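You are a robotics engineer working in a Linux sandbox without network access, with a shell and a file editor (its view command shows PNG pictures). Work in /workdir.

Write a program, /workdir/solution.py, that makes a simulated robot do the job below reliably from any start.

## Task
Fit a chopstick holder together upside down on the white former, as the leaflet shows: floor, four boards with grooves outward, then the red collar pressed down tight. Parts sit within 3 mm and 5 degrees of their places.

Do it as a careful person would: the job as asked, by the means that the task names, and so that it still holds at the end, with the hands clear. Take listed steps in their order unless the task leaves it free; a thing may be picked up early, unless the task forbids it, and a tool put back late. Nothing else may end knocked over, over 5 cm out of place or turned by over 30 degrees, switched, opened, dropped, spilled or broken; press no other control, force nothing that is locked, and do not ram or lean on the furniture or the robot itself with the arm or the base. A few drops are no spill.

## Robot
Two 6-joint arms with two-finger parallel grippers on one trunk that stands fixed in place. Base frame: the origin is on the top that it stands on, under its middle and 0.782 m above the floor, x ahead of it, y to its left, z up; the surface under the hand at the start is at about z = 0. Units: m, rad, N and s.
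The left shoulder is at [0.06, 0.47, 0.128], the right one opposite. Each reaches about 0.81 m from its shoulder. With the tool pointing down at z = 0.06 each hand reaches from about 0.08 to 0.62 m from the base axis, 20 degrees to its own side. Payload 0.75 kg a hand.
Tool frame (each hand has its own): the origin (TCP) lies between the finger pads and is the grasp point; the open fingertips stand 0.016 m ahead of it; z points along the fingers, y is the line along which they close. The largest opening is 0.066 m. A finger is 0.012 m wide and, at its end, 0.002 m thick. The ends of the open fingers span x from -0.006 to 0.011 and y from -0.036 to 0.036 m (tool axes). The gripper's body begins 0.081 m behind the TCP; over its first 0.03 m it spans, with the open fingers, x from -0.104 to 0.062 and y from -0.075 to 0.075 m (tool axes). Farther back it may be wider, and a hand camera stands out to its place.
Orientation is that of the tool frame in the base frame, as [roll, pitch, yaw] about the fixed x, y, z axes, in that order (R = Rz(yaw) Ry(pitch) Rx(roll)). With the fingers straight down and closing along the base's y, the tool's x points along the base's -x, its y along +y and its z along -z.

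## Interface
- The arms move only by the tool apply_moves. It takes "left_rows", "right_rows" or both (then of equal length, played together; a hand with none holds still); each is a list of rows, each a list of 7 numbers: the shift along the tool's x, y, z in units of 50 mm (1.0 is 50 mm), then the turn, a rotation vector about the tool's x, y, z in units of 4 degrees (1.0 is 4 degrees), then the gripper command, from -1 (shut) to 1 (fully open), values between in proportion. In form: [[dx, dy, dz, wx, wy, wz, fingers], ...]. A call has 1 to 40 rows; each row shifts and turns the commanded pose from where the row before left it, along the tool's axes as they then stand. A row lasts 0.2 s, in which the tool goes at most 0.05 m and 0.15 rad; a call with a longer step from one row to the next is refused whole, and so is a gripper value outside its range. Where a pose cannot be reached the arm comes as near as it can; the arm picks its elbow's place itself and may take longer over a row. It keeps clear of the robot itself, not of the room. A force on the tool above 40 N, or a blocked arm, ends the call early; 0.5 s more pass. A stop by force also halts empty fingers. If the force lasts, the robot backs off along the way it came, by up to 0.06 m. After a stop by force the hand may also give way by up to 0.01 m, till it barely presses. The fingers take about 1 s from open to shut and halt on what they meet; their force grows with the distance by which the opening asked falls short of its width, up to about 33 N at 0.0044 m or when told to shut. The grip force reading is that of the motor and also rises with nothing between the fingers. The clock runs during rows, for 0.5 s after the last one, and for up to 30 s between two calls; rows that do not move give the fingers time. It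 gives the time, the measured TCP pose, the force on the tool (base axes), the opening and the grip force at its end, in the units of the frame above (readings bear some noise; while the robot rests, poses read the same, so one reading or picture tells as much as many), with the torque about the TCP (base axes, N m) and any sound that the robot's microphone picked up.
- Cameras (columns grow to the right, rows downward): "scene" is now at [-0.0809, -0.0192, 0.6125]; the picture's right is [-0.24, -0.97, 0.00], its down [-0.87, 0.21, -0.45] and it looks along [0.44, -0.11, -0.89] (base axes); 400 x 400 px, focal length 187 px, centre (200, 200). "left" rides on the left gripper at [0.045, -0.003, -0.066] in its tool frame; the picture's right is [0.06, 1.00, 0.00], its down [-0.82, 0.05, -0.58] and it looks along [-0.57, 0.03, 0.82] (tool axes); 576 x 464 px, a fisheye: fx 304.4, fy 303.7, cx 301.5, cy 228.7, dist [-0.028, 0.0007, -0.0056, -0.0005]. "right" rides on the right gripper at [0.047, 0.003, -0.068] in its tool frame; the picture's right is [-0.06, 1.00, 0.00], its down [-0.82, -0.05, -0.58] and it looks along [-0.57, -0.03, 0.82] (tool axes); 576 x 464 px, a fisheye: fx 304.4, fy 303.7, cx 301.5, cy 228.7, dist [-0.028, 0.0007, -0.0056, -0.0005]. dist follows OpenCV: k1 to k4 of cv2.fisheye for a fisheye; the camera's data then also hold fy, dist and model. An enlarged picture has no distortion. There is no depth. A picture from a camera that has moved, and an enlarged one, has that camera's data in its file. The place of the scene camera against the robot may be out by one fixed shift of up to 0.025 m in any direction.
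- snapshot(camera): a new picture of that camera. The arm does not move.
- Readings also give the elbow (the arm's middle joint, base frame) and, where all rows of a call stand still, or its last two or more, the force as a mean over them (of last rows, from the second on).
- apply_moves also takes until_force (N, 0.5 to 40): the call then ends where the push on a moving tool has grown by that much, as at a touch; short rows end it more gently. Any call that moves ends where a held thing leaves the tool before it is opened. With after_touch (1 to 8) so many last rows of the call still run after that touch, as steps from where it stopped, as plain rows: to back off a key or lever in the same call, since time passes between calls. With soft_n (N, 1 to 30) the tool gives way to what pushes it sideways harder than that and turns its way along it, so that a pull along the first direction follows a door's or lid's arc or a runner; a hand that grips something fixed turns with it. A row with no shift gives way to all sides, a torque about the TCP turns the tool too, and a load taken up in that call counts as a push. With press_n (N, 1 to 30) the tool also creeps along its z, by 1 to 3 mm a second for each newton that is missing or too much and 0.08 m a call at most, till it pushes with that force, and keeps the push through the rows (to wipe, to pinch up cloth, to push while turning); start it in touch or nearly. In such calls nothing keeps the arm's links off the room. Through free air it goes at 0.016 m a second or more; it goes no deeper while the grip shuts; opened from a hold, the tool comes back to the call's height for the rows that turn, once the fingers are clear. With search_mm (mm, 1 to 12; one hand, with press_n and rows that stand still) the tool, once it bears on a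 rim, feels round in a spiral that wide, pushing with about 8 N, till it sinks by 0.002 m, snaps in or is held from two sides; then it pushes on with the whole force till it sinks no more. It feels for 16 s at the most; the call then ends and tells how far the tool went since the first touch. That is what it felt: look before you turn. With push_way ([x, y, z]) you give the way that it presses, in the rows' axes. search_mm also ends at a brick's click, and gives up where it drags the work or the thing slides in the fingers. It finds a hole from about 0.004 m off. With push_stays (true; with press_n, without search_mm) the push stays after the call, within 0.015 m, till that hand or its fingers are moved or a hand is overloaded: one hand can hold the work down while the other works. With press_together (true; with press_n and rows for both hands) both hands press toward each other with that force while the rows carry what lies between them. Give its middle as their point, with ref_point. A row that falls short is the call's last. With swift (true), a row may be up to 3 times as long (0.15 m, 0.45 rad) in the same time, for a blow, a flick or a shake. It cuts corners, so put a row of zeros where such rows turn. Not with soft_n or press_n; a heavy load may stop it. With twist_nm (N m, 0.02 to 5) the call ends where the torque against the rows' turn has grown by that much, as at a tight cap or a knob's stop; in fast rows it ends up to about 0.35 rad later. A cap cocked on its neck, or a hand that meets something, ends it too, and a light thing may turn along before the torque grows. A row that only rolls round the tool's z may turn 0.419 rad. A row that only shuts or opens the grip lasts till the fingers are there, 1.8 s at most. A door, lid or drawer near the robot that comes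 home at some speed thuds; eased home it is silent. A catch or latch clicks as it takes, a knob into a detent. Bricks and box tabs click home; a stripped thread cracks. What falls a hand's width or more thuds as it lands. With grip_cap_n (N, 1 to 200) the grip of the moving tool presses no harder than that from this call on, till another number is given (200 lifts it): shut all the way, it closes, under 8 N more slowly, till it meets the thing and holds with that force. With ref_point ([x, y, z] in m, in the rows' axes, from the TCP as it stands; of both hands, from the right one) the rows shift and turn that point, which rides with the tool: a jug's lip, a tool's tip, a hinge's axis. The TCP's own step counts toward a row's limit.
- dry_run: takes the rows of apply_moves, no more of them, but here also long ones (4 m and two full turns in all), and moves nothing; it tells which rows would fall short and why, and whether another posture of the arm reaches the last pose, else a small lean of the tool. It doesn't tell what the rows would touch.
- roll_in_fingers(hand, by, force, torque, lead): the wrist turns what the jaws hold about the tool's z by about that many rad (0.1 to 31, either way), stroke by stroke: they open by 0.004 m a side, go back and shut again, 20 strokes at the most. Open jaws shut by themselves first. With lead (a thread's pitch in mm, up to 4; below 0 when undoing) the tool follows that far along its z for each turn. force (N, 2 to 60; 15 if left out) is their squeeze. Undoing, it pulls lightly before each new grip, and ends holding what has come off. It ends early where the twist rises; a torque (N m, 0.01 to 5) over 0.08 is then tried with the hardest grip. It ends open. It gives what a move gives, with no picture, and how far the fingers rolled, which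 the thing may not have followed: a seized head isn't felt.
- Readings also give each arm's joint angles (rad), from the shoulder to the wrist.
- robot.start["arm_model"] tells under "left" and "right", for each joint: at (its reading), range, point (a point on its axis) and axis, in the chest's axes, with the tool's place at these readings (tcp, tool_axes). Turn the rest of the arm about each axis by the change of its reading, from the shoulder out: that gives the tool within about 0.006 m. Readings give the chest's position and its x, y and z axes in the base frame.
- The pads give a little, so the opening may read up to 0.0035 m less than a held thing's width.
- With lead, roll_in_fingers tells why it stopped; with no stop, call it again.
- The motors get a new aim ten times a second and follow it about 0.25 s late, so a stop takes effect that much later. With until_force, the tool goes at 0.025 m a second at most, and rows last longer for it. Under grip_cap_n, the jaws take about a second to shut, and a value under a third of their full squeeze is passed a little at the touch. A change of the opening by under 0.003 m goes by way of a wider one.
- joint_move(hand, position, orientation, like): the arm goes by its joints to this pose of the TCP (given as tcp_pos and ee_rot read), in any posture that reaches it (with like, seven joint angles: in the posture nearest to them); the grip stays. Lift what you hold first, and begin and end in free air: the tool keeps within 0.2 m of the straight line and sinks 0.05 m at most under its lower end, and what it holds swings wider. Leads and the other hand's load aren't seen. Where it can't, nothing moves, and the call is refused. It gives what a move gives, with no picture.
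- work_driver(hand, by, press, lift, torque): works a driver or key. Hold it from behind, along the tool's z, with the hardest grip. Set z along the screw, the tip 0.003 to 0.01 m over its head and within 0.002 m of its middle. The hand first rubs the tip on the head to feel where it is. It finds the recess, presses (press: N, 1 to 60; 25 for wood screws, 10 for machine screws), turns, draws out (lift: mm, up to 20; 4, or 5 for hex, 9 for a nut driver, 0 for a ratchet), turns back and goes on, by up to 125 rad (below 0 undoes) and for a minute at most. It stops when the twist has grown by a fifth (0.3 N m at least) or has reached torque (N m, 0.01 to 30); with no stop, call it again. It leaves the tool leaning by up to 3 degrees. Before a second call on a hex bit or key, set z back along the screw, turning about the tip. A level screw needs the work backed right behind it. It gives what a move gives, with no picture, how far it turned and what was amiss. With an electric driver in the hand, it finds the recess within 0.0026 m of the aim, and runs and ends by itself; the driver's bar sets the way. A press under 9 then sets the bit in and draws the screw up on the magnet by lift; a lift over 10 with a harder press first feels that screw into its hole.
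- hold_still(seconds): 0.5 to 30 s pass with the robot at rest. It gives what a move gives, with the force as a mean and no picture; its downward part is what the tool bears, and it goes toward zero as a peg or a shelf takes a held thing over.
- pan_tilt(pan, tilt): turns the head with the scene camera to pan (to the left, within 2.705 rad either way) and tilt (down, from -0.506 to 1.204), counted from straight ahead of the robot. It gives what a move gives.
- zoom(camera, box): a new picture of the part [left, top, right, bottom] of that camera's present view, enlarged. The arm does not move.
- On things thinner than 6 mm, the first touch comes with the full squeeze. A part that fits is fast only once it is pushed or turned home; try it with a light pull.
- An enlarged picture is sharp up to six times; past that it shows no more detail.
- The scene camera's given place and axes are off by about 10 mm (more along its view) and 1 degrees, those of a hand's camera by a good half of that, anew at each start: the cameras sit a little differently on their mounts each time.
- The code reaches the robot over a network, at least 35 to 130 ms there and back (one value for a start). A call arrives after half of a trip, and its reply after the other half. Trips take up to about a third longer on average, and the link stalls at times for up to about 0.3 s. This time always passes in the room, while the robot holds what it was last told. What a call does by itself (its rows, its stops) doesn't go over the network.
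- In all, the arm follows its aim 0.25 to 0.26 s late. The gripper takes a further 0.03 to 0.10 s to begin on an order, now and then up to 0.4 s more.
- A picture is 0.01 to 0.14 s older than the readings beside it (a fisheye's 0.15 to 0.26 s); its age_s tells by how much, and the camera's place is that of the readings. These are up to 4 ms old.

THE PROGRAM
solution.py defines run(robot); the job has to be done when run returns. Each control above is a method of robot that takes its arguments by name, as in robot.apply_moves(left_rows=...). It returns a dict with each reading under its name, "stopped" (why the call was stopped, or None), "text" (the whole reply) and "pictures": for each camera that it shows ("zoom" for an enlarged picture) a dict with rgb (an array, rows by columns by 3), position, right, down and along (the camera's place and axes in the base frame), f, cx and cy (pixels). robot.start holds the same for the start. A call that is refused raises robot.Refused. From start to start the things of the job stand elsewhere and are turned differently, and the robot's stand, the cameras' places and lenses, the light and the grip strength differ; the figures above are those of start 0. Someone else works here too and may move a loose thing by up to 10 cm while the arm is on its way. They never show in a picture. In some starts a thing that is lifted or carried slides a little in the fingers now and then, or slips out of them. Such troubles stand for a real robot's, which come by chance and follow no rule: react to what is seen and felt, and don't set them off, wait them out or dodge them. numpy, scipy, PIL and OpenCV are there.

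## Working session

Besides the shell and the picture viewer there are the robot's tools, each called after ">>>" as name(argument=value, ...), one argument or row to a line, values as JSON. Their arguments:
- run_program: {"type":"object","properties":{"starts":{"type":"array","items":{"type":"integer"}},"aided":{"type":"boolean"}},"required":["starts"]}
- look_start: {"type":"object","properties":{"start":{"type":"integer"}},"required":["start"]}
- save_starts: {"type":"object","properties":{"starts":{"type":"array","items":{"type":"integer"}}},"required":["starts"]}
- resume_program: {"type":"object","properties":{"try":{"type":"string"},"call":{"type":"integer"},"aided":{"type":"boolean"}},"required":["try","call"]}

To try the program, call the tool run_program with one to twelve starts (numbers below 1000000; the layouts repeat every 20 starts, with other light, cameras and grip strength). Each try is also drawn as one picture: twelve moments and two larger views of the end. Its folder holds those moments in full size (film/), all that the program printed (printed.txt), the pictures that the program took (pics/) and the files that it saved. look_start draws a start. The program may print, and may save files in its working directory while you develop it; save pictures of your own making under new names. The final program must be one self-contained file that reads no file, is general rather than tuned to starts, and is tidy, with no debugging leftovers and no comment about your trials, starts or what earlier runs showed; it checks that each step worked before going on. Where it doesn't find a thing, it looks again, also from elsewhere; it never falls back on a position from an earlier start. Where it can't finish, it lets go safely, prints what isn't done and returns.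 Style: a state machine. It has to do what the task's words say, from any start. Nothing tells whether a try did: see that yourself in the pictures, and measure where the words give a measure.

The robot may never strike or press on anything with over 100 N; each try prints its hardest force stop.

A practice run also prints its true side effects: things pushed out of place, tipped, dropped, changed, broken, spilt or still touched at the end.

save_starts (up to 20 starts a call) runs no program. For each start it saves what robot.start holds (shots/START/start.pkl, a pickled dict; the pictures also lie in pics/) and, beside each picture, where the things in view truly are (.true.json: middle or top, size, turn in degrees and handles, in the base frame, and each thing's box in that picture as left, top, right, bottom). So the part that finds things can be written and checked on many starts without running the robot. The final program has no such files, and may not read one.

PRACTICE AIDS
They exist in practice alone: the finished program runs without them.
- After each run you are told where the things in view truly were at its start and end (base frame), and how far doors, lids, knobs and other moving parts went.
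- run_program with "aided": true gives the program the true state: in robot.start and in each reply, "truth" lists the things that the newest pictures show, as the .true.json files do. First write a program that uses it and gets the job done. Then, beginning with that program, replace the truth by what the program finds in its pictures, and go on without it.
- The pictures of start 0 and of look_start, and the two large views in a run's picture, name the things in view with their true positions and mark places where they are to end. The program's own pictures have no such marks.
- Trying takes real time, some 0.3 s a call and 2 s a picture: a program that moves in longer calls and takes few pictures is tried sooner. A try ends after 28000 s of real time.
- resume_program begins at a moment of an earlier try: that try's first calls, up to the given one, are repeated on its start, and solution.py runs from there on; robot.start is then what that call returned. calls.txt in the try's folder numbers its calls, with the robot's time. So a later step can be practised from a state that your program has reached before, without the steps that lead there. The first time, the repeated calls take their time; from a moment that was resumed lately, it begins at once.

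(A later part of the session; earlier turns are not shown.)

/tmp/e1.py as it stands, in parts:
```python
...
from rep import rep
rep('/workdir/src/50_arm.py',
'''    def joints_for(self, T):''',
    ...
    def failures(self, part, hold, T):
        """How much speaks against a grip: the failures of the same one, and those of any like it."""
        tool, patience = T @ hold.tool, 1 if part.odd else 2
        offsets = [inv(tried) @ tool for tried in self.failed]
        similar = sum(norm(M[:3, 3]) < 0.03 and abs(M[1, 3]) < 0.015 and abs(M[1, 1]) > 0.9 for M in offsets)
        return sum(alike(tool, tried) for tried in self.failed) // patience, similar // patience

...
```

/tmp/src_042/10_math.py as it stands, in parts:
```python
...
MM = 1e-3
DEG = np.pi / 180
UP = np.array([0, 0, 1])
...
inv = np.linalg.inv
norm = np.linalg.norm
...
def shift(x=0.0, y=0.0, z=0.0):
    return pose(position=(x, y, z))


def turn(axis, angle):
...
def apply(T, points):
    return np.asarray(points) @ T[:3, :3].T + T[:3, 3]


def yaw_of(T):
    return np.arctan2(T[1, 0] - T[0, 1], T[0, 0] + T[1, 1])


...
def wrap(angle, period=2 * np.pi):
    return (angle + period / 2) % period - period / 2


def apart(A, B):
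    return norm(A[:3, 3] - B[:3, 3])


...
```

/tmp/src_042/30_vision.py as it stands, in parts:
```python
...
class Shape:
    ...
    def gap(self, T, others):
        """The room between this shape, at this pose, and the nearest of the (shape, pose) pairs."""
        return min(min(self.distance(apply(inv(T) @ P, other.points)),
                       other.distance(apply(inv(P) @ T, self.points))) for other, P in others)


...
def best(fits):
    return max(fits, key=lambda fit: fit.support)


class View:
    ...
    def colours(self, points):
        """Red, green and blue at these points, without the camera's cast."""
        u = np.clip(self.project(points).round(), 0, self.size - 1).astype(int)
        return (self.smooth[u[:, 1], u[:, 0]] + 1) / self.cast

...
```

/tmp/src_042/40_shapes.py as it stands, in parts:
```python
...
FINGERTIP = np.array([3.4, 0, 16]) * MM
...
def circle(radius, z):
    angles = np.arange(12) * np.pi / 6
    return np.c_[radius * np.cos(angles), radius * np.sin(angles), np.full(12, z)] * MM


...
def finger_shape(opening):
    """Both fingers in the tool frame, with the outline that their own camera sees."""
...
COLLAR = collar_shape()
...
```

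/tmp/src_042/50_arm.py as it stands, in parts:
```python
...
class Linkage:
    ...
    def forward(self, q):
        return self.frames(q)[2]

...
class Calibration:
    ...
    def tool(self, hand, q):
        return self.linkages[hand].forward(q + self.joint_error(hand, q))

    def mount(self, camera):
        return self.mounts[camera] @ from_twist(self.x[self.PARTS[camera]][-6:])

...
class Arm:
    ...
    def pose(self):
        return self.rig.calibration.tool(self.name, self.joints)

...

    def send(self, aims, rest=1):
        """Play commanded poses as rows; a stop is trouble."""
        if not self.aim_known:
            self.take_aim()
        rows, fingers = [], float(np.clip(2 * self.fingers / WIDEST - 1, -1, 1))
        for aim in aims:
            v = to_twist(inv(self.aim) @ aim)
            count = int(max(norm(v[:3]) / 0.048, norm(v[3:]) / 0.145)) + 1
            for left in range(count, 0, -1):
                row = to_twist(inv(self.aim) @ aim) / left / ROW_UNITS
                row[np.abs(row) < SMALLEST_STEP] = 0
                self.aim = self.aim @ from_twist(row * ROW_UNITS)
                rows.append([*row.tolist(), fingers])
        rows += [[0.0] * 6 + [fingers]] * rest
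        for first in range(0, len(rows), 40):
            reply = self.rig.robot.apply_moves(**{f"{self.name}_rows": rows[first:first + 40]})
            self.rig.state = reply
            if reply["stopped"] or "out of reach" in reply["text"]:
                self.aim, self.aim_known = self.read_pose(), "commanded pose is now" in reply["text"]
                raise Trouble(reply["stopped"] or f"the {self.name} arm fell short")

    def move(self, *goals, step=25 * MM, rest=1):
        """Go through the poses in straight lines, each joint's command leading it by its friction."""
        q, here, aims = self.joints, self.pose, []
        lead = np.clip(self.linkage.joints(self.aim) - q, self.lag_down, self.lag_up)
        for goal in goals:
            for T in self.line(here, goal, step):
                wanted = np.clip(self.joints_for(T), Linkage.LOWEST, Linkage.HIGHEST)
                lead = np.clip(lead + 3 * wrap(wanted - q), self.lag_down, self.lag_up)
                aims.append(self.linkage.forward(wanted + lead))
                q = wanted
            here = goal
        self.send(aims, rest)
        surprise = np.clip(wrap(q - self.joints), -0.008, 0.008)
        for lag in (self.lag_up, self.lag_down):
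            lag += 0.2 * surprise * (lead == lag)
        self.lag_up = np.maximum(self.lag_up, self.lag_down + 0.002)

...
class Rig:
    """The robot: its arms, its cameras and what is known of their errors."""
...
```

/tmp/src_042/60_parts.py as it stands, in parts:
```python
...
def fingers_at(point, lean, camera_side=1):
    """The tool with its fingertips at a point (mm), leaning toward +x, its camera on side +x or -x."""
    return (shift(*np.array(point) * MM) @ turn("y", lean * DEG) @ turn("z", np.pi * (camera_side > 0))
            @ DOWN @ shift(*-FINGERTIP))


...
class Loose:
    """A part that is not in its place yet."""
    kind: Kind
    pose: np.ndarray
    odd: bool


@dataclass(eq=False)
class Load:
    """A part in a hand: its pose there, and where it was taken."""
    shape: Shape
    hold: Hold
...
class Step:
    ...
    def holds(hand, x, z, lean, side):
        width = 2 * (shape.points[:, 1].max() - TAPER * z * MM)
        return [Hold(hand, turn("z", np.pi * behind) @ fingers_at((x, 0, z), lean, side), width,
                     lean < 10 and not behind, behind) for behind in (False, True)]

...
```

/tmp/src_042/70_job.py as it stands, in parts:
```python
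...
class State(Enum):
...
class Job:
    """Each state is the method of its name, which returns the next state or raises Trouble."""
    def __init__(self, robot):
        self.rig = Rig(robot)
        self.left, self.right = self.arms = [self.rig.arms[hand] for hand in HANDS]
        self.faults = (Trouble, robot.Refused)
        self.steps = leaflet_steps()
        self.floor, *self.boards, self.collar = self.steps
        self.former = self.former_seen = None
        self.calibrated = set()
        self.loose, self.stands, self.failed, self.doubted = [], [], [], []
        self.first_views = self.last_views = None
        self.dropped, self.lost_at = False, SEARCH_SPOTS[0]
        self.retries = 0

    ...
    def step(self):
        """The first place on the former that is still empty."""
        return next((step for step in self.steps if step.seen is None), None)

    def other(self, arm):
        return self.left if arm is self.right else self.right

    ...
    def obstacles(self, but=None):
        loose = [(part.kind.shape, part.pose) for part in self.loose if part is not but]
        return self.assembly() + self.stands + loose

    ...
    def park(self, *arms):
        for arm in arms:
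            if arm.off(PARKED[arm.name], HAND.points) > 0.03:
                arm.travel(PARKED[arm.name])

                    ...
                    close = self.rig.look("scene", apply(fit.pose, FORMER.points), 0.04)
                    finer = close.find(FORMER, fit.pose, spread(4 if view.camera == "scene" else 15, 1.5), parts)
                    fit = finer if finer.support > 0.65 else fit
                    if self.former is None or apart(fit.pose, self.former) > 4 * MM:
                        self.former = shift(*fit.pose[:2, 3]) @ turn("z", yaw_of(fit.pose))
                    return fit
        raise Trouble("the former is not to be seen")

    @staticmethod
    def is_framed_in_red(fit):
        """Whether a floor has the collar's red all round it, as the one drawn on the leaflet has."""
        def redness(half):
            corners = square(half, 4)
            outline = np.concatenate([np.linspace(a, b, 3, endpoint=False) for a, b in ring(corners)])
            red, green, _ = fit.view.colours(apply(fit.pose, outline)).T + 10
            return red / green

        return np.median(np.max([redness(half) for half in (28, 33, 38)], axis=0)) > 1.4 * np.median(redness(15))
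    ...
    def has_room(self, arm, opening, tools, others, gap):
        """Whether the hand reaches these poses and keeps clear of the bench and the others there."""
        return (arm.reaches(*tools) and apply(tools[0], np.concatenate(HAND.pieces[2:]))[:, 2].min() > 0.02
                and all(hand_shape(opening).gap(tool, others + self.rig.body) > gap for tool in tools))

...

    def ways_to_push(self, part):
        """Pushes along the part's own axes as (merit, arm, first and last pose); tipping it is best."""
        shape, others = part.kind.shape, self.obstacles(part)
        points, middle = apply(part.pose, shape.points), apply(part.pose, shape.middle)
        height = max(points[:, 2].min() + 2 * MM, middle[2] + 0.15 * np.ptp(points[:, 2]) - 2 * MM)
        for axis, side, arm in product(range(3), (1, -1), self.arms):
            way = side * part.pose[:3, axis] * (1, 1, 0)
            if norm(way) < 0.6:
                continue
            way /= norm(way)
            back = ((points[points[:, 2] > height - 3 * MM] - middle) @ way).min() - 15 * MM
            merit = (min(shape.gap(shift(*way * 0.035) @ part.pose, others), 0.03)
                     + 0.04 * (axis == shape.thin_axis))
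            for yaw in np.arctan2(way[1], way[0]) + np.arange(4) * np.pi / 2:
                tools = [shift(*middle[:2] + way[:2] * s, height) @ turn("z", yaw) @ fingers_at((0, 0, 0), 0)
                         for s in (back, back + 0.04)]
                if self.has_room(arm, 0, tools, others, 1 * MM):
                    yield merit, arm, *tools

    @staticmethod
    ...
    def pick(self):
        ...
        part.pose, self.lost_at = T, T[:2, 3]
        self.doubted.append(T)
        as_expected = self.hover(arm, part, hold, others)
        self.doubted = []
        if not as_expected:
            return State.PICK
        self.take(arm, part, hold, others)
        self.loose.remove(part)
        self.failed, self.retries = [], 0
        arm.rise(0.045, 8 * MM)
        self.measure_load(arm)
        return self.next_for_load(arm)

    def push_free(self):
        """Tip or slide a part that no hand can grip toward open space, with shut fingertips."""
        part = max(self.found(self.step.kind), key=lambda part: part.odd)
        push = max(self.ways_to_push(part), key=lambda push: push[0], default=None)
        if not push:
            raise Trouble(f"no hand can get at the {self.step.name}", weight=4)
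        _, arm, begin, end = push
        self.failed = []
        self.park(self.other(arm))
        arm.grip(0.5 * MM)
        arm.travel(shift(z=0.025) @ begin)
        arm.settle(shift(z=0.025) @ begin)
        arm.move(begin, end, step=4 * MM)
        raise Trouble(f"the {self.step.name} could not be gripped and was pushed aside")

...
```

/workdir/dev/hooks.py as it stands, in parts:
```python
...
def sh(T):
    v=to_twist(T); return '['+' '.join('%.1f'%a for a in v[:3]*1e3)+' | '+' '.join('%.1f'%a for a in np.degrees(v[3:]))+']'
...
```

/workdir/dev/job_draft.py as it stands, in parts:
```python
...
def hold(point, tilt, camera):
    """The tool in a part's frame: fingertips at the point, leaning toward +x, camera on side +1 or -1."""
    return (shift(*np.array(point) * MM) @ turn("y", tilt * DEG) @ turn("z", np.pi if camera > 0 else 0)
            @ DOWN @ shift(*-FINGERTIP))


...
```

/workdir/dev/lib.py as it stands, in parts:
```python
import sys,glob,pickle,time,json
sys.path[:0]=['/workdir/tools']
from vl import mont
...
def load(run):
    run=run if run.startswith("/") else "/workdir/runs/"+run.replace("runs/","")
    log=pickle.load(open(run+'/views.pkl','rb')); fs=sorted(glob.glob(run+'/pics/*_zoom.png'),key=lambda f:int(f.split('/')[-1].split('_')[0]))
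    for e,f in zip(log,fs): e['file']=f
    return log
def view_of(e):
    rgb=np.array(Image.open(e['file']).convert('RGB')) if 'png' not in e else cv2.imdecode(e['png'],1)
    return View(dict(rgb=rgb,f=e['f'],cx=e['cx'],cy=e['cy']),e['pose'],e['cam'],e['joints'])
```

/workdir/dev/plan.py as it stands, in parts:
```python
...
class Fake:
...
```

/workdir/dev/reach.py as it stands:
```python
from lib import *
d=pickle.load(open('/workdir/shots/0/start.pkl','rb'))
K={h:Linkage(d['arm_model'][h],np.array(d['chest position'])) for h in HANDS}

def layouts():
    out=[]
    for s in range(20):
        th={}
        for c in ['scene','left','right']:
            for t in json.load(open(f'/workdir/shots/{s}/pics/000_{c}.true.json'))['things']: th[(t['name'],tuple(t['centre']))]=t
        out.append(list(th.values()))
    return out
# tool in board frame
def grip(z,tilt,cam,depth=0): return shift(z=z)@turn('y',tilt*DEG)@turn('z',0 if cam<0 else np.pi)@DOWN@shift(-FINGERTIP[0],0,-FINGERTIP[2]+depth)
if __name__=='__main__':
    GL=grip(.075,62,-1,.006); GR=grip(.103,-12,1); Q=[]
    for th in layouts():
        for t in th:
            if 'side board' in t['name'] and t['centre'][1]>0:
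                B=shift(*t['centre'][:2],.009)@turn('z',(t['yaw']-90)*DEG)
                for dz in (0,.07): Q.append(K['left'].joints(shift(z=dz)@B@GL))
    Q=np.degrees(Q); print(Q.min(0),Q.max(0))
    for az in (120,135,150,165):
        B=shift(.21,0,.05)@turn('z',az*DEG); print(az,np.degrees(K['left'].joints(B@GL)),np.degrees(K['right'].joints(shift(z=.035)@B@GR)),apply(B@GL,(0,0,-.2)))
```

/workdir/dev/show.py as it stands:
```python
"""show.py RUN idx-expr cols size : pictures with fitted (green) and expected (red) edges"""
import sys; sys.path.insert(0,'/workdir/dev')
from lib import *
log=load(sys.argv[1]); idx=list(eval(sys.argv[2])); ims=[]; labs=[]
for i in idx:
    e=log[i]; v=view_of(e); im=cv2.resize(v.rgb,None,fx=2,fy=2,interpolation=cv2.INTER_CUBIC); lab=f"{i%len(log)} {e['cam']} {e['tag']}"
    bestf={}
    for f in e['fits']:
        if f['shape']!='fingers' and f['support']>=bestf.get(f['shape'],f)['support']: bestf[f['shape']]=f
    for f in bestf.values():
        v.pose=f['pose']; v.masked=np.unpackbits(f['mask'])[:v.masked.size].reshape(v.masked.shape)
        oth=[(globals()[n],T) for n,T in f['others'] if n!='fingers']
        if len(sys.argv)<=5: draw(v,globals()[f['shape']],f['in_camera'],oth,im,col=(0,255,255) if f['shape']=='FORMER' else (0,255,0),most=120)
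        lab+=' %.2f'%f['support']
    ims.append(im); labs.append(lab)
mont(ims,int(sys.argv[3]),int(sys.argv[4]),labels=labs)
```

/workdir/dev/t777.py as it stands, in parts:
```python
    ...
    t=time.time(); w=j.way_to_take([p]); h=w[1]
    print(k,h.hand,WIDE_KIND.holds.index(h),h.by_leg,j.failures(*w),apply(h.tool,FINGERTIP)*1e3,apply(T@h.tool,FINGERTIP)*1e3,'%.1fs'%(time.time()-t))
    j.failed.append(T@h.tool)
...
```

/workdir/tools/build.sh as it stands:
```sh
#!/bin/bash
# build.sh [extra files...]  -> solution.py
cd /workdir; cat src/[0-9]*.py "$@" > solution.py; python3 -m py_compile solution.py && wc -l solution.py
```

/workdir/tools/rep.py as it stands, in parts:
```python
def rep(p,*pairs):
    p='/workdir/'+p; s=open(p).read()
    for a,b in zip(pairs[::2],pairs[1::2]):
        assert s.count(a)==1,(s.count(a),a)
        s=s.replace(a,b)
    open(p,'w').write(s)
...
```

```bash
cd /workdir; sed -i "s#rep('/workdir/#rep('#" /tmp/e1.py; python3 /tmp/e1.py; cd dev; python3 t777.py
```

```text
0 right 30 False (0, 0) [-0.55  0.   96.  ] [ 349.82 -237.39    9.11] 0.1s
1 right 66 True (np.int64(0), np.int64(0)) [ -1.86 -21.56 115.5 ] [ 371.44 -218.29   12.95] 0.1s
2 right 68 True (np.int64(0), np.int64(0)) [ -1.86  21.56 115.5 ] [ 367.02 -259.81    2.18] 0.1s
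3 right 36 False (np.int64(0), np.int64(1)) [-0.55  0.   96.  ] [ 349.82 -237.39    9.11] 0.1s
4 right 70 True (np.int64(0), np.int64(1)) [ -1.86 -21.56 115.5 ] [ 371.44 -218.29   12.95] 0.1s
-0.00817509203199667 right [ 308.55 -267.19   13.16] [ 312.78 -227.41   13.16] [ 0.04  0.42 -0.91]
0.0005226845523477247 right [ 237.69 -226.03   13.16] [ 277.48 -230.11   13.16] [ 0.42 -0.04 -0.91]
-0.0007207587624760156 right [ 386.76 -241.31   13.16] [ 346.96 -237.23   13.16] [ 0.04  0.42 -0.91]
0.09241390228271484
[ -1.86  21.56 115.5 ] [-0.98  0.   -0.21] [-0.21  0.    0.98] gap 1.0 ['left']
[ -1.86  21.56 115.5 ] [-0.98  0.   -0.21] [ 0.21 -0.   -0.98] gap 1.6 ['left']
[ -2.9   21.53 117.  ] [-1.  0. -0.] [-0.  0.  1.] gap 0.8 ['left']
[ -2.9   21.53 117.  ] [-1.  0. -0.] [ 0. -0. -1.] gap 1.6 ['left']
[ -0.71  21.59 114.5 ] [-0.9   0.   -0.44] [-0.44  0.    0.9 ] gap 1.0 ['left']
[ -0.71  21.59 114.5 ] [-0.9   0.   -0.44] [ 0.44 -0.   -0.9 ] gap 1.1 ['left']
True 0 0.0
False 2 0.0
True 30 0.1
False 31 0.2
True 0 0.0
False 0 0.0
True 26 0.1
False 0 0.0
True 30 0.1
False 31 0.1
True 30 0.1
False 31 0.1
```

```bash
cd /workdir; cat > dev/mkres2.py <<'E'
"""mkres2.py RUN PIC NDONE : stub that restores a run's state before the pick whose hover picture is PIC -> /tmp/res.py"""
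import sys,pickle
e=pickle.load(open('/workdir/runs/%s/views.pkl'%sys.argv[1],'rb'))[int(sys.argv[2])]
f=e['fits'][0]; T=f['pose']@f['in_camera']
stands=', '.join(f"({n}, np.array({P.tolist()}))" for n,P in f['others'] if n in('RACK','PEDESTAL'))
open('/tmp/res.py','w').write(f'''

def _restore(self):
    c=self.rig.calibration; self.rig.tag='resume'
    c.mounts={{k:np.array(v) for k,v in { {k:v.tolist() for k,v in e['mounts'].items()} }.items()}}
    c.x=np.array({e['x'].tolist()}); self.former=self.former_seen=np.array({e['former'].tolist()})
    self.calibrated=set(self.arms)
    for s in self.steps[:{sys.argv[3]}]: s.seen=s.seat
    self.stands=[{stands}]
    self.loose=[Loose(self.step.kind,np.array({T.tolist()}),True)]
    {sys.argv[4] if len(sys.argv)>4 else ''}
    return State.PICK
Job.calibrate=_restore
_ri=Rig.__init__
def _ri2(self,robot):
    for c in ('left','right','scene'): robot.start['pictures'].update(robot.snapshot(camera=c)['pictures'])
    _ri(self,robot)
Rig.__init__=_ri2
''')
E
python3 dev/mkres2.py 042_start777 111 4 "self.failed=[self.loose[0].pose@WIDE_KIND.holds[30].tool]"; bash tools/build.sh dev/hooks.py /tmp/res.py; sed -n 395,400p runs/042_start777/calls.txt | cut -c1-150; grep -n "arm_model\|chest" /tmp/res.py | head
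```

```text
2029 solution.py
395 649.4 s apply_moves
396 649.5 s zoom
397 651.9 s joint_move
398 659.2 s apply_moves
399 659.3 s zoom
400 661.1 s apply_moves
```

>>> resume_program(
  try="042_start777",
  call=395,
)

```text
start 777: the program ran to its end; ended at 1830 s after 516 calls; force stops 0; side effects: none; picture: runs/043_start777/film.png
truly, at the start (base frame, m): narrow side board middle [0.303, 0.099, 0.068], turned -86.0 degrees; narrow side board middle [0.402, -0.343, 0.068], turned -93.0 degrees; wide side board middle [0.463, 0.109, 0.068], turned -86.0 degrees; wide side board middle [0.383, 0.104, 0.068], turned -86.0 degrees; floor piece middle [0.334, 0.006, 0.028], turned -86.0 degrees; clamping collar middle [0.222, -0.384, 0.018], turned 121.0 degrees; gluing former middle [0.325, -0.15, 0.06], turned -90.0 degrees; rough wooden holder middle [0.285, 0.27, 0.032], turned -160.0 degrees; rough wooden holder middle [0.37, 0.29, 0.032], turned -162.0 degrees; parts board middle [0.381, 0.059, 0.014], turned -86.0 degrees; rough wooden holder middle [0.455, 0.315, 0.032], turned -157.0 degrees; holder leaflet middle [0.623, -0.06, 0.133], turned -90.0 degrees; rough wooden holder middle [0.58, 0.25, 0.059], turned -62.0 degrees; rough wooden holder middle [0.35, 0.44, 0.032], turned -110.0 degrees; parts board middle [0.316, -0.374, 0.014], turned -93.0 degrees; rough wooden holder middle [0.525, -0.381, 0.059], turned -82.0 degrees
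truly, at the end (base frame, m): narrow side board middle [0.325, -0.12, 0.073], turned 180.0 degrees; narrow side board middle [0.325, -0.179, 0.073], turned 0.0 degrees; wide side board middle [0.322, -0.235, 0.012], turned -95.0 degrees; wide side board middle [0.296, -0.149, 0.073], turned -90.0 degrees; floor piece middle [0.325, -0.15, 0.116], turned -90.0 degrees; clamping collar middle [0.222, -0.384, 0.018], turned 121.0 degrees; rough wooden holder middle [0.35, 0.44, 0.032], turned -110.0 degrees; grinder switch middle [0.448, -0.596, 0.068], slid to -0.0 (shut 0.0, open 0.012); speed dial middle [0.339, -0.618, 0.025], turned to 90.0 degrees (shut 0.0, open 180.0); rough wooden holder middle [0.285, 0.27, 0.032], turned -160.0 degrees; rough wooden holder middle [0.37, 0.29, 0.032], turned -162.0 degrees; angle grinder middle [0.414, -0.587, 0.034], turned -4.0 degrees; hand brush middle [0.32, 0.63, 0.039], turned -82.0 degrees; parts board middle [0.316, -0.373, 0.014], turned -93.0 degrees; rough wooden holder middle [0.455, 0.315, 0.032], turned -157.0 degrees; mounted sanding disc middle [0.535, -0.522, 0.05], turned -4.0 degrees
truly, parts that move: grinder switch slides from 0 (shut) to 12 (open) mm: -0 at the start, -0 to -0 on the way, -0 at the end; sanding pad turns from 0 (shut) to 360 (open) degrees: -0 at the start, -0 to -0 on the way, -0 at the end; speed dial turns from 0 (shut) to 180 (open) degrees: 90 at the start, 90 to 90 on the way, 90 at the end
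```

```bash
cd /workdir; grep -n "" runs/043_start777/out.txt | grep -v "scene " | grep -vE "right (NARROW|FORMER)" | awk '/>> review/{p=0} />> survey/{p=0} />> (pick|place|push|hand)/{p=1} />> recover/{p=0} p' | cut -c1-170 | head -80
```

```text
1:>> pick far wide board call 4 pic 0 t 649.4
2:    . pic 0 right WIDE sup 0.88 d [-0.0 0.1 0.1 | 0.0 -0.1 -0.3]
3:    ~ settle right 1.3 -> 0.2 in 3 call 11
4:    . pic 1 right WIDE sup 0.86 d [1.0 -0.0 -0.2 | -0.0 -0.0 0.2]
5:    ~ settle right 1.7 -> 2.6 in 4 call 17
6:    . pic 2 right WIDE sup 0.86 d [-0.6 -1.0 1.4 | 0.2 -0.4 0.3]
7:    ~ settle right 2.4 -> 3.5 in 4 call 23
8:    . pic 3 right WIDE sup 0.86 d [-0.1 -0.5 2.0 | 0.8 -0.0 0.5]
9:    # grip right 0.0 F 24.3 moved [1.8 2.3 -0.5 | -0.0 0.4 -0.8] call 25
10:    # grip right 4.2 F 0.0 moved [-0.3 -1.2 0.2 | 0.1 -0.0 -0.1] call 26
11:Trouble in PICK: the fingers did not shut on the part
35:>> pick far wide board call 38 pic 7 t 702.0
697:>> pick far wide board call 154 pic 47 t 966.2
1389:>> pick far wide board call 278 pic 91 t 1266.7
2070:>> pick far wide board call 401 pic 134 t 1550.5
```

```bash
cd /workdir; python3 dev/show.py 043_start777 "[0,1,2,3]" 4 400; grep -E "^>>|Trouble|LOOSE" runs/043_start777/out.txt | cut -c1-200 | head -20
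```

```text
>> pick far wide board call 4 pic 0 t 649.4
Trouble in PICK: the fingers did not shut on the part
>> recover far wide board call 27 pic 4 t 682.3
>> review far wide board call 35 pic 6 t 696.1
>> pick far wide board call 38 pic 7 t 702.0
>> survey far wide board call 38 pic 7 t 702.0
   LOOSE [('COLLAR', '[212.7 -381.9 11.4 | -0.1 -0.1 121.2]', False)]
Trouble in SURVEY: the far wide board is not to be seen
>> recover far wide board call 145 pic 44 t 950.9
>> review far wide board call 151 pic 46 t 960.4
>> pick far wide board call 154 pic 47 t 966.2
>> survey far wide board call 154 pic 47 t 966.2
   LOOSE [('COLLAR', '[212.7 -381.8 11.4 | -0.1 -0.1 121.2]', False)]
Trouble in SURVEY: the far wide board is not to be seen
>> recover far wide board call 269 pic 88 t 1251.2
>> review far wide board call 275 pic 90 t 1260.8
>> pick far wide board call 278 pic 91 t 1266.7
>> survey far wide board call 278 pic 91 t 1266.7
   LOOSE [('COLLAR', '[212.7 -381.9 11.4 | -0.1 -0.0 121.2]', False)]
Trouble in SURVEY: the far wide board is not to be seen
```

View /tmp/m.png

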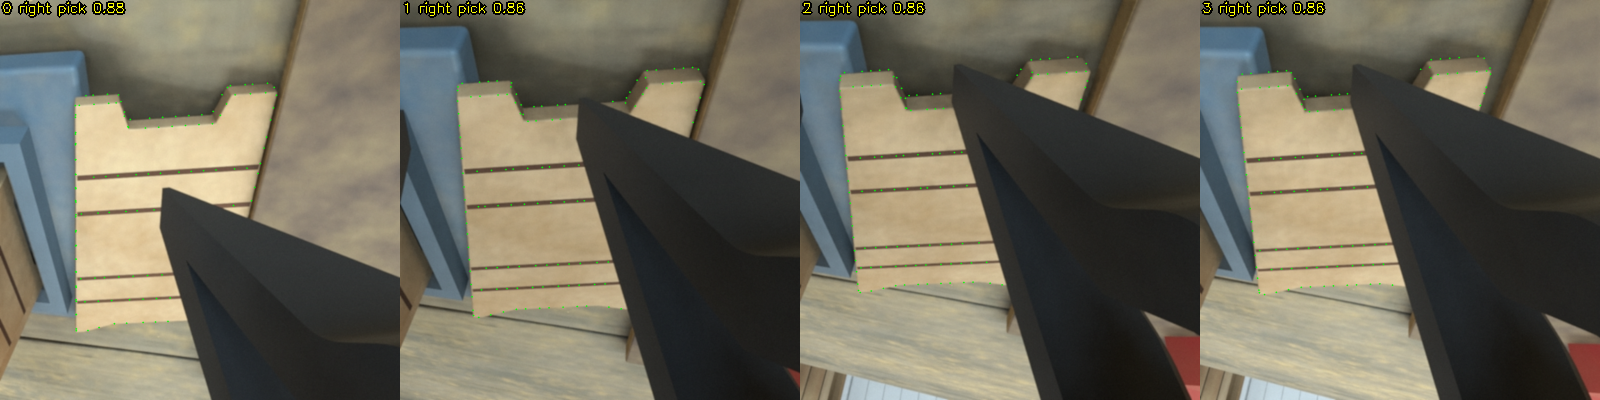

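```bash
cd /workdir/dev; cat > /tmp/t.py <<'E'
import sys; sys.path.insert(0,'/workdir/dev')
from plan import *
log=load('043_start777')
j=Job(Fake()); e=log[0]; j.rig.calibration.x=e['x']; j.rig.calibration.mounts=e['mounts']
for e in log[:4]:
    f=e['fits'][0]; T=f['pose']@f['in_camera']; tool=f['pose']@inv(j.rig.calibration.mount('right'))
    o=e['state']['right_opening']; F=finger_shape(o)
    print(sh(T),e['state']['right_ft_force'],o)
    for p in F.pieces: print('    board frame',(apply(inv(T)@tool,p[:2])*1e3).round(1).tolist(),' former frame',(apply(inv(e['former'])@tool,p[:2])*1e3).round(1).tolist())
for m in pickle.load(open('/workdir/runs/043_start777/moves.pkl','rb'))[:22]: print(m['call'],m['force'],m['opening'])
E
python3 /tmp/t.py; cd ..; python3 dev/show.py 043_start777 "[3,6]" 2 700 x
```

```text
 254.44 -227.87   11.00 -122.42   21.53 -121.94 [1.1, -0.7, 2.0] 0.0369
    board frame [[49.3, -11.2, 123.2], [51.3, -11.1, 113.5]]  former frame [[379.0, -241.0, 58.4], [369.3, -240.6, 60.5]]
    board frame [[49.6, -48.2, 123.2], [51.6, -48.2, 113.4]]  former frame [[382.6, -205.4, 67.7], [372.9, -204.9, 69.9]]
 254.18 -228.07   11.93 -122.30   21.75 -121.80 [1.4, 1.2, -2.0] 0.0369
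    board frame [[14.1, -2.6, 124.8], [16.2, -2.6, 115.0]]  former frame [[379.6, -241.0, 23.1], [369.9, -240.6, 25.3]]
    board frame [[14.0, -39.7, 124.8], [16.1, -39.7, 115.1]]  former frame [[383.3, -205.3, 32.2], [373.6, -204.8, 34.4]]
 255.74 -227.07   11.56 -122.37   21.87 -121.14 [-1.2, -3.2, 25.2] 0.0366
    board frame [[1.6, -2.1, 121.6], [3.5, -2.2, 111.8]]  former frame [[378.0, -236.5, 9.8], [368.3, -236.0, 11.9]]
    board frame [[1.5, -38.8, 121.8], [3.5, -38.9, 112.0]]  former frame [[381.7, -201.2, 19.1], [372.0, -200.7, 21.2]]
 257.78 -226.80   11.58 -121.68   21.49 -120.64 [-2.3, -5.7, 24.7] 0.0366
    board frame [[1.5, -2.1, 121.7], [3.4, -2.3, 111.9]]  former frame [[380.3, -234.6, 10.1], [370.6, -234.2, 12.2]]
    board frame [[1.6, -38.9, 122.4], [3.5, -39.0, 112.6]]  former frame [[384.0, -199.4, 19.8], [374.3, -199.0, 22.0]]
6 [1.1, -0.7, 2.0] 0.0369
8 [1.1, 0.4, 1.3] 0.0369
9 [-1.4, 0.0, 1.2] 0.0369
10 [-0.2, 0.2, -2.5] 0.0369
11 [1.4, 1.2, -2.0] 0.0369
13 [-1.7, -2.9, 11.2] 0.0372
14 [-1.1, -4.1, 19.0] 0.0372
15 [-1.8, -5.3, 23.2] 0.0369
16 [-2.2, -5.6, 25.7] 0.0369
17 [-1.2, -3.2, 25.2] 0.0366
19 [-7.1, -7.1, 12.5] 0.0372
20 [-5.5, -7.3, 22.5] 0.0375
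21 [-1.6, -5.1, 26.0] 0.0369
22 [-0.2, -4.7, 26.3] 0.0369
23 [-2.3, -5.7, 24.7] 0.0366
25 [0.6, -5.0, 21.2] 0.0
26 [-0.9, -4.8, 21.3] 0.0042
27 [0.1, -0.5, -1.6] 0.006
29 [0.1, -0.2, 2.0] 0.066
30 [0.5, 0.6, -2.0] 0.006
32 [1.1, 0.6, -3.0] 0.006
33 [1.6, 0.2, -1.5] 0.066
```

View /tmp/m.png

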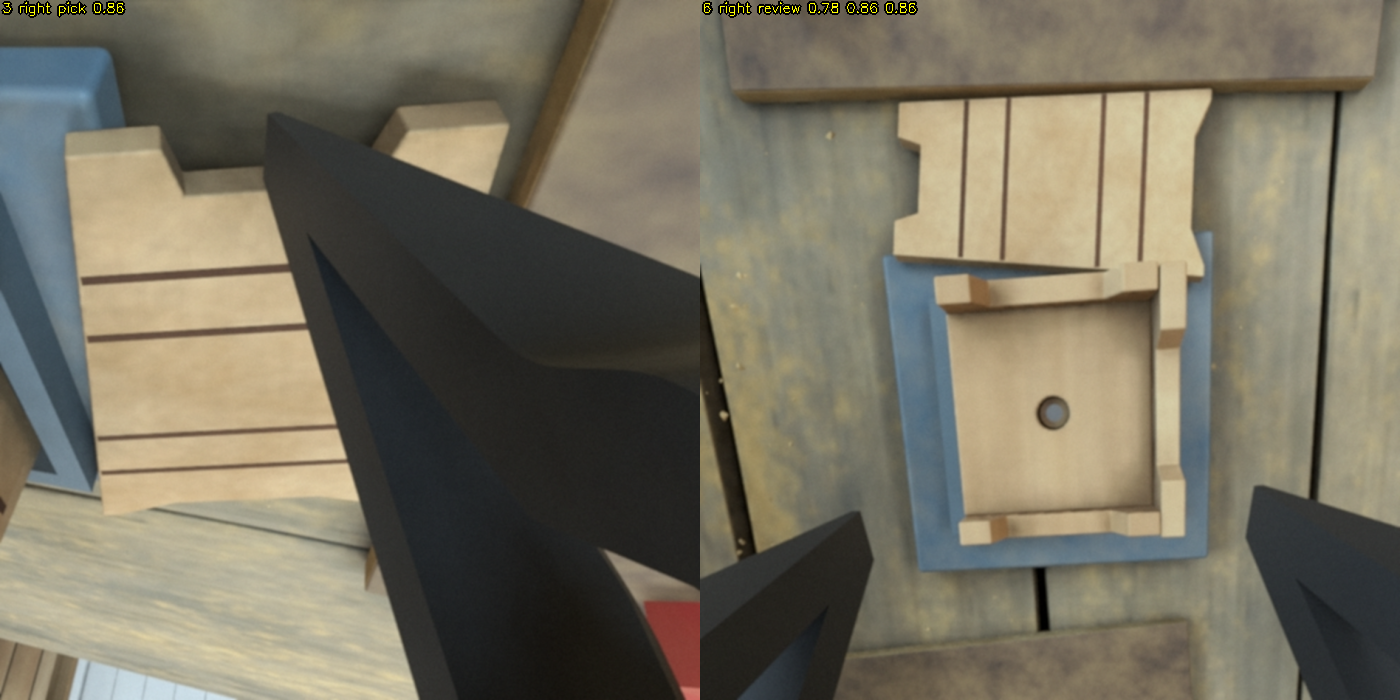

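```bash
cd /workdir; cp /tmp/src_042/60_parts.py src/60_parts.py
cat > /tmp/e2.py <<'E'
import sys; sys.path.insert(0,'/workdir/tools')
from rep import rep
rep('src/50_arm.py',
'''    def send(self, aims, rest=1):''','''    def send(self, aims, rest=1, **options):''',
'''rows[first:first + 40]})''','''rows[first:first + 40]}, **options)''',
'''    def move(self, *goals, step=25 * MM, rest=1):''','''    def move(self, *goals, step=25 * MM, **options):''',
'''        self.send(aims, rest)''','''        self.send(aims, **options)''')
rep('src/60_parts.py',
'''    odd: bool

''','''    odd: bool

    @property
    def lies_flat(self):
        return self.kind.shape is not COLLAR and abs(self.pose[2, self.kind.shape.thin_axis]) > 0.9

''')
rep('src/70_job.py',
'''        offsets = [inv(tried) @ tool for tried in self.failed]
        similar = sum(norm(M[:3, 3]) < 0.03 and abs(M[1, 3]) < 0.015 and abs(M[1, 1]) > 0.9 for M in offsets)
''','''        similar = sum(apart(tool, tried) < 0.03 and abs(tool[:3, 1] @ tried[:3, 1]) > 0.9 for tried in self.failed)
''',
'''            return (self.failures(part, hold, T), hold.by_leg, -gap, kind.holds.index(hold), T[0, 3],
                    abs(wrap(yaw_of(T) + 110 * DEG)))
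''','''            twist = abs(wrap(yaw_of(T) + 110 * DEG))
            return self.failures(part, hold, T), -gap, kind.holds.index(hold), T[0, 3], twist
''',
'''        height = max(points[:, 2].min() + 2 * MM, middle[2] + 0.15 * np.ptp(points[:, 2]) - 2 * MM)
''','''        height = middle[2] + (5 * MM if part.lies_flat else 0.15 * np.ptp(points[:, 2]) - 1 * MM)
''',
'''            back = ((points[points[:, 2] > height - 3 * MM] - middle) @ way).min() - 15 * MM
            merit = (min(shape.gap(shift(*way * 0.035) @ part.pose, others), 0.03)
                     + 0.04 * (axis == shape.thin_axis))
''','''            if part.lies_flat:
                stroke = (0, 0.03)
            else:
                stroke = ((points[points[:, 2] > height - 3 * MM] - middle) @ way).min() + (-0.015, 0.025)
            merit = (min(shape.gap(shift(*way * 0.035) @ part.pose, others), 0.03)
                     + 0.04 * (axis == shape.thin_axis) + 0.003 * (axis == 1))
''',
'''                tools = [shift(*middle[:2] + way[:2] * s, height) @ turn("z", yaw)
                         @ fingers_at((0, 0, 1.5 * bool(lean)), lean) for s in (back, back + 0.04)]
''','''                tools = [shift(*middle[:2] + way[:2] * s, height) @ turn("z", yaw) @ fingers_at((0, 0, 0), lean)
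                         for s in stroke]
''',
'''        """Tip or slide a part that no hand can grip toward open space, with shut fingertips."""''',
'''        """Tip or slide a part that no hand can grip toward open space, with shut fingertips.

        A flat one is dragged by its face, and a little back again to leave room for a finger.
        """''',
'''        arm.move(begin, end, step=4 * MM)
''','''        arm.move(begin, step=4 * MM)
        if part.lies_flat:
            arm.move(end, shift(*0.37 * (begin - end)[:3, 3]) @ end, step=1.5 * MM, press_n=5)
        else:
            arm.move(end, step=4 * MM)
''')
rep('dev/mkres2.py','''import sys,pickle
''','''import sys; sys.path.insert(0,'/workdir/dev')
from lib import *
whites={c:[] for c in ('left','right','scene')}
for e in load(sys.argv[1]):
    fs=[f for f in e['fits'] if f['shape']=='FORMER' and f['support']>.75 and e['tag']=='calibrate']
    if fs:
        f=max(fs,key=lambda f:f['support']); v=view_of(e); v.pose=f['pose']; w=np.median(v.colours(apply(f['pose']@f['in_camera'],circle(15,114))),axis=0); whites[e['cam']].append((w/w.mean()).tolist())
''','''    self.calibrated=set(self.arms)
''','''    self.calibrated=set(self.arms); self.rig.whites={whites}
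''')
E
python3 /tmp/e2.py; sed -i 's/,h.by_leg//; /^body=/,$d' dev/t777.py; (cd dev; python3 t777.py); python3 dev/mkres2.py 042_start777 111 4 "self.failed=[self.loose[0].pose@WIDE_KIND.holds[k].tool for k in (30,36)]"; bash tools/build.sh dev/hooks.py /tmp/res.py
```

```text
0 right 30 (0, 0) [-0.55  0.   96.  ] [ 349.82 -237.39    9.11] 0.1s
1 right 36 (np.int64(0), np.int64(1)) [-0.55  0.   96.  ] [ 349.82 -237.39    9.11] 0.1s
2 right 48 (np.int64(0), np.int64(2)) [ -0.55   0.   108.  ] [ 361.75 -238.61    8.94] 0.1s
3 right 50 (np.int64(0), np.int64(3)) [ -2.03   0.   108.  ] [ 361.77 -238.24    7.51] 0.2s
4 right 54 (np.int64(0), np.int64(4)) [ -0.55   0.   108.  ] [ 361.75 -238.61    8.94] 0.2s
0.017080323761799226 right [ 312.11 -233.66   15.21] [ 308.94 -263.49   15.21] [ 0.04  0.42 -0.91]
0.0005226845523477247 right [ 312.11 -233.66   15.21] [ 341.96 -236.72   15.21] [ 0.04  0.42 -0.91]
-0.0007207587624760156 right [ 312.11 -233.66   15.21] [ 282.27 -230.6    15.21] [ 0.04  0.42 -0.91]
0.09129142761230469
2033 solution.py
```

>>> resume_program(
  try="042_start777",
  call=395,
)

```text
start 777: the program ran to its end; ended at 2117 s after 697 calls; force stops 12, the hardest at 47 N; side effects: none; picture: runs/044_start777/film.png
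truly, at the start (base frame, m): narrow side board middle [0.303, 0.099, 0.068], turned -86.0 degrees; narrow side board middle [0.402, -0.343, 0.068], turned -93.0 degrees; wide side board middle [0.463, 0.109, 0.068], turned -86.0 degrees; wide side board middle [0.383, 0.104, 0.068], turned -86.0 degrees; floor piece middle [0.334, 0.006, 0.028], turned -86.0 degrees; clamping collar middle [0.222, -0.384, 0.018], turned 121.0 degrees; gluing former middle [0.325, -0.15, 0.06], turned -90.0 degrees; rough wooden holder middle [0.285, 0.27, 0.032], turned -160.0 degrees; rough wooden holder middle [0.37, 0.29, 0.032], turned -162.0 degrees; parts board middle [0.381, 0.059, 0.014], turned -86.0 degrees; rough wooden holder middle [0.455, 0.315, 0.032], turned -157.0 degrees; holder leaflet middle [0.623, -0.06, 0.133], turned -90.0 degrees; rough wooden holder middle [0.58, 0.25, 0.059], turned -62.0 degrees; rough wooden holder middle [0.35, 0.44, 0.032], turned -110.0 degrees; parts board middle [0.316, -0.374, 0.014], turned -93.0 degrees; rough wooden holder middle [0.525, -0.381, 0.059], turned -82.0 degrees
truly, at the end (base frame, m): narrow side board middle [0.325, -0.121, 0.073], turned 180.0 degrees; narrow side board middle [0.325, -0.179, 0.073], turned 0.0 degrees; wide side board middle [0.326, -0.231, 0.012], turned -92.0 degrees; wide side board middle [0.296, -0.149, 0.073], turned -90.0 degrees; floor piece middle [0.325, -0.15, 0.116], turned -90.0 degrees; clamping collar middle [0.222, -0.383, 0.018], turned 123.0 degrees; rough wooden holder middle [0.35, 0.44, 0.032], turned -110.0 degrees; grinder switch middle [0.448, -0.596, 0.068], slid to -0.0 (shut 0.0, open 0.012); rough wooden holder middle [0.285, 0.27, 0.032], turned -160.0 degrees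; speed dial middle [0.339, -0.618, 0.025], turned to 90.0 degrees (shut 0.0, open 180.0); rough wooden holder middle [0.37, 0.29, 0.032], turned -162.0 degrees; angle grinder middle [0.414, -0.587, 0.034], turned -4.0 degrees; hand brush middle [0.32, 0.63, 0.039], turned -82.0 degrees; parts board middle [0.315, -0.371, 0.014], turned -92.0 degrees; rough wooden holder middle [0.455, 0.315, 0.032], turned -157.0 degrees; mounted sanding disc middle [0.535, -0.522, 0.05], turned -4.0 degrees
truly, parts that move: grinder switch slides from 0 (shut) to 12 (open) mm: -0 at the start, -0 to -0 on the way, -0 at the end; sanding pad turns from 0 (shut) to 360 (open) degrees: -0 at the start, -0 to -0 on the way, -0 at the end; speed dial turns from 0 (shut) to 180 (open) degrees: 90 at the start, 90 to 90 on the way, 90 at the end
```

```bash
cd /workdir; grep -E "^>> (push|pick)|Trouble|LOOSE|  ! " runs/044_start777/out.txt | sed 's/.*WIDE/WIDE/; s/"right joints allow[^"]*"//' | cut -c1-330 | head -24; python3 - <<'E'
import sys; sys.path.insert(0,'/workdir/dev')
from plan import *
j=Job(Fake()); L=j.right.linkage
for m in [m for m in pickle.load(open('/workdir/runs/044_start777/moves.pkl','rb')) if m['tag']=='push_free'][:14]: print(m['call'],m['force'],len(m['aims']),apply(L.forward(m['a1']),FINGERTIP)*1e3,apply(L.forward(m['q1']),FINGERTIP)*1e3)
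E
```

```text
>> pick far wide board call 4 pic 0 t 649.4
>> push_free far wide board call 4 pic 0 t 649.4
Trouble in PUSH_FREE: the far wide board could not be gripped and was pushed aside
>> pick far wide board call 23 pic 3 t 685.8
WIDE', '[255.0 -228.0 9.7 | -123.6 19.5 -122.2]', True)]
>> pick far wide board call 37 pic 13 t 727.9
Trouble in PICK: the fingers did not get round the part
>> pick far wide board call 64 pic 20 t 768.0
WIDE', '[255.1 -227.5 9.8 | -123.3 20.6 -121.6]', True)]
>> pick far wide board call 75 pic 27 t 805.8
    ! call 89 right at [369.3 -244.7 33.0 | -6.1 -151.4 -23.3] [, 'stops so far: 1, the hardest at 40 N', 'stopped in row 2 (right hand): the force on the tool passed its limit at 40 N (the readings are from after the stop); the commanded pose is now the measured one']
Trouble in PICK: stopped in row 2 (right hand): the force on the tool passed its limit at 40 N (the readings are from after the stop); the commanded pose is now the measured one
>> pick far wide board call 99 pic 32 t 838.6
WIDE', '[255.4 -226.6 10.2 | -123.0 21.3 -121.4]', True)]
>> pick far wide board call 112 pic 41 t 876.7
>> push_free far wide board call 112 pic 41 t 876.7
Trouble in PUSH_FREE: the far wide board could not be gripped and was pushed aside
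>> pick far wide board call 131 pic 44 t 912.7
WIDE', '[255.6 -226.7 9.9 | -123.5 19.9 -121.9]', True)]
>> pick far wide board call 143 pic 52 t 950.7
Trouble in PICK: the fingers did not get round the part
>> pick far wide board call 178 pic 59 t 998.9
WIDE', '[255.7 -226.1 10.2 | -122.9 21.6 -121.0]', True)]
>> pick far wide board call 190 pic 67 t 1038.6
6 [0.2, -0.3, 1.3] 0 [ 302.17 -334.61  175.05] [ 301.76 -334.87  172.87]
8 [1.0, -0.6, 1.1] 17 [ 317.78 -232.81   39.37] [ 316.48 -234.04   38.3 ]
9 [-2.3, -2.4, -0.9] 1 [ 321.19 -231.34   41.6 ] [ 315.61 -233.91   36.6 ]
10 [0.1, 0.4, -2.3] 1 [ 324.22 -231.28   48.21] [ 317.05 -234.24   37.59]
11 [0.0, -0.2, 3.4] 7 [ 318.33 -233.87   14.24] [ 317.68 -234.14   13.19]
12 [-3.8, -4.1, 5.2] 29 [ 320.71 -250.53   17.41] [ 318.35 -253.18    7.5 ]
113 [-0.9, -2.4, -1.1] 0 [ 336.52 -214.66  170.43] [ 336.2  -216.71  163.83]
115 [0.5, 0.4, 2.9] 12 [ 319.81 -232.53   37.93] [ 319.33 -233.73   34.1 ]
116 [0.6, 0.1, -2.7] 1 [ 322.13 -229.33   46.7 ] [ 317.21 -233.3    34.18]
117 [-1.0, 0.2, -2.4] 1 [ 323.35 -228.84   49.48] [ 317.41 -231.75   37.01]
118 [2.1, 1.5, -1.9] 1 [ 323.82 -230.45   48.38] [ 320.65 -231.85   39.33]
119 [-0.6, 0.3, 0.6] 1 [ 319.21 -232.79   39.24] [ 318.13 -233.43   37.1 ]
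120 [0.5, -0.7, 3.6] 7 [ 319.42 -232.46   13.36] [ 318.89 -232.93   13.4 ]
121 [-4.0, -4.9, 6.3] 28 [ 320.76 -248.79   15.83] [ 320.89 -252.99    7.09]
```

```bash
cd /workdir; cat > /tmp/e3.py <<'E'
import sys; sys.path.insert(0,'/workdir/tools')
from rep import rep
s=open('/workdir/src/70_job.py').read()
a=s.index('    def ways_to_push('); b=s.index('    @staticmethod\n    def stand_off')
s=s[:a]+'''    def ways_to_push(self, part):
        """New pushes along the part's own axes as (merit, arm, first and last pose); tipping it is best."""
        shape, others = part.kind.shape, self.obstacles(part)
        for axis, side, arm in product(range(3), (1, -1), self.arms):
            way = side * part.pose[:3, axis] * (1, 1, 0)
            if norm(way) < 0.6:
                continue
            way /= norm(way)
            merit = (min(shape.gap(shift(*way * 0.035) @ part.pose, others), 0.03)
                     + 0.04 * (axis == shape.thin_axis) + 0.003 * (axis == 1))
            for lean, yaw in product((0, 25, -25), np.arctan2(way[1], way[0]) + np.arange(4) * np.pi / 2):
                tools = [shift(*point) @ turn("z", yaw) @ fingers_at((0, 0, 0), lean)
                         for point in part.stroke(axis, way)]
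                if self.has_room(arm, 0, tools, others, 1 * MM):
                    if all(norm(apply(tools[0], FINGERTIP) - point) > 5 * MM for point in self.pushed_from):
                        yield merit, arm, *tools
                    break

'''+s[b:]
open('/workdir/src/70_job.py','w').write(s)
rep('src/60_parts.py',
'''self.kind.shape.thin_axis]) > 0.9
''','''self.kind.shape.thin_axis]) > 0.9

    def stroke(self, axis, way):
        """Where fingertips begin and end to move it this way: on its face if it lies flat, else behind it."""
        shape = self.kind.shape
        points, middle = apply(self.pose, shape.points), apply(self.pose, shape.middle)
        if self.lies_flat:
            middle += 0.03 * self.pose[:3, 2] * (self.kind.is_board and axis == 1)
            return [middle + 7 * MM * UP + way * end * (0.035 if axis == 2 else 0.012) for end in (-1, 1)]
        middle[2] += 0.15 * np.ptp(points[:, 2]) - 1 * MM
        back = ((points[points[:, 2] > middle[2] - 3 * MM] - middle) @ way).min()
        return [middle + way * (back + end) for end in (-0.015, 0.025)]
''')
rep('src/70_job.py',
'''        self.loose, self.stands, self.failed, self.doubted = [], [], [], []
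''','''        self.loose, self.stands = [], []
        self.failed, self.doubted, self.pushed_from = [], [], []
''',
'''        self.failed = []
        self.park(self.other(arm))
''','''        self.failed = []
        self.pushed_from.append(apply(begin, FINGERTIP))
        self.park(self.other(arm))
''',
'''            arm.move(end, shift(*0.37 * (begin - end)[:3, 3]) @ end, step=1.5 * MM, press_n=5)
''','''            arm.move(end, (begin + end) / 2, step=1.5 * MM, press_n=8)
''',
'''        self.failed, self.retries = [], 0
''','''        self.failed, self.pushed_from, self.retries = [], [], 0
''')
rep('dev/mkres2.py','''Job.calibrate=_restore
''','''Job.calibrate=_restore
MOST_TROUBLES=4
Job.place_board=lambda self: State.FINISH
Job.finish=lambda self: None
''')
E
python3 /tmp/e3.py; (cd dev; python3 t777.py); python3 dev/mkres2.py 042_start777 111 4 "self.failed=[self.loose[0].pose@WIDE_KIND.holds[k].tool for k in (30,36)]"; bash tools/build.sh dev/hooks.py /tmp/res.py
```

```text
0 right 30 (0, 0) [-0.55  0.   96.  ] [ 349.82 -237.39    9.11] 0.1s
1 right 36 (np.int64(0), np.int64(1)) [-0.55  0.   96.  ] [ 349.82 -237.39    9.11] 0.1s
2 right 48 (np.int64(0), np.int64(2)) [ -0.55   0.   108.  ] [ 361.75 -238.61    8.94] 0.2s
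3 right 50 (np.int64(0), np.int64(3)) [ -2.03   0.   108.  ] [ 361.77 -238.24    7.51] 0.2s
4 right 54 (np.int64(0), np.int64(4)) [ -0.55   0.   108.  ] [ 361.75 -238.61    8.94] 0.2s
0.017080323761799226 right [ 343.22 -224.79   16.77] [ 340.68 -248.65   16.77] [ 0.04  0.42 -0.91]
-0.005175092031996669 right [ 340.68 -248.65   16.77] [ 343.22 -224.79   16.77] [ 0.04  0.42 -0.91]
0.0005226845523477247 right [ 277.29 -230.09   17.21] [ 346.93 -237.23   17.21] [ 0.04  0.42 -0.91]
-0.0007207587624760156 right [ 346.93 -237.23   17.21] [ 277.29 -230.09   17.21] [ 0.04  0.42 -0.91]
0.10206079483032227
2044 solution.py
```

```bash
cd /workdir; sed -i 's/(0.035 if axis == 2 else 0.012)/(0.024 if axis == 2 else 0.012)/' src/60_parts.py; bash tools/build.sh dev/hooks.py /tmp/res.py
```

```text
2044 solution.py
```

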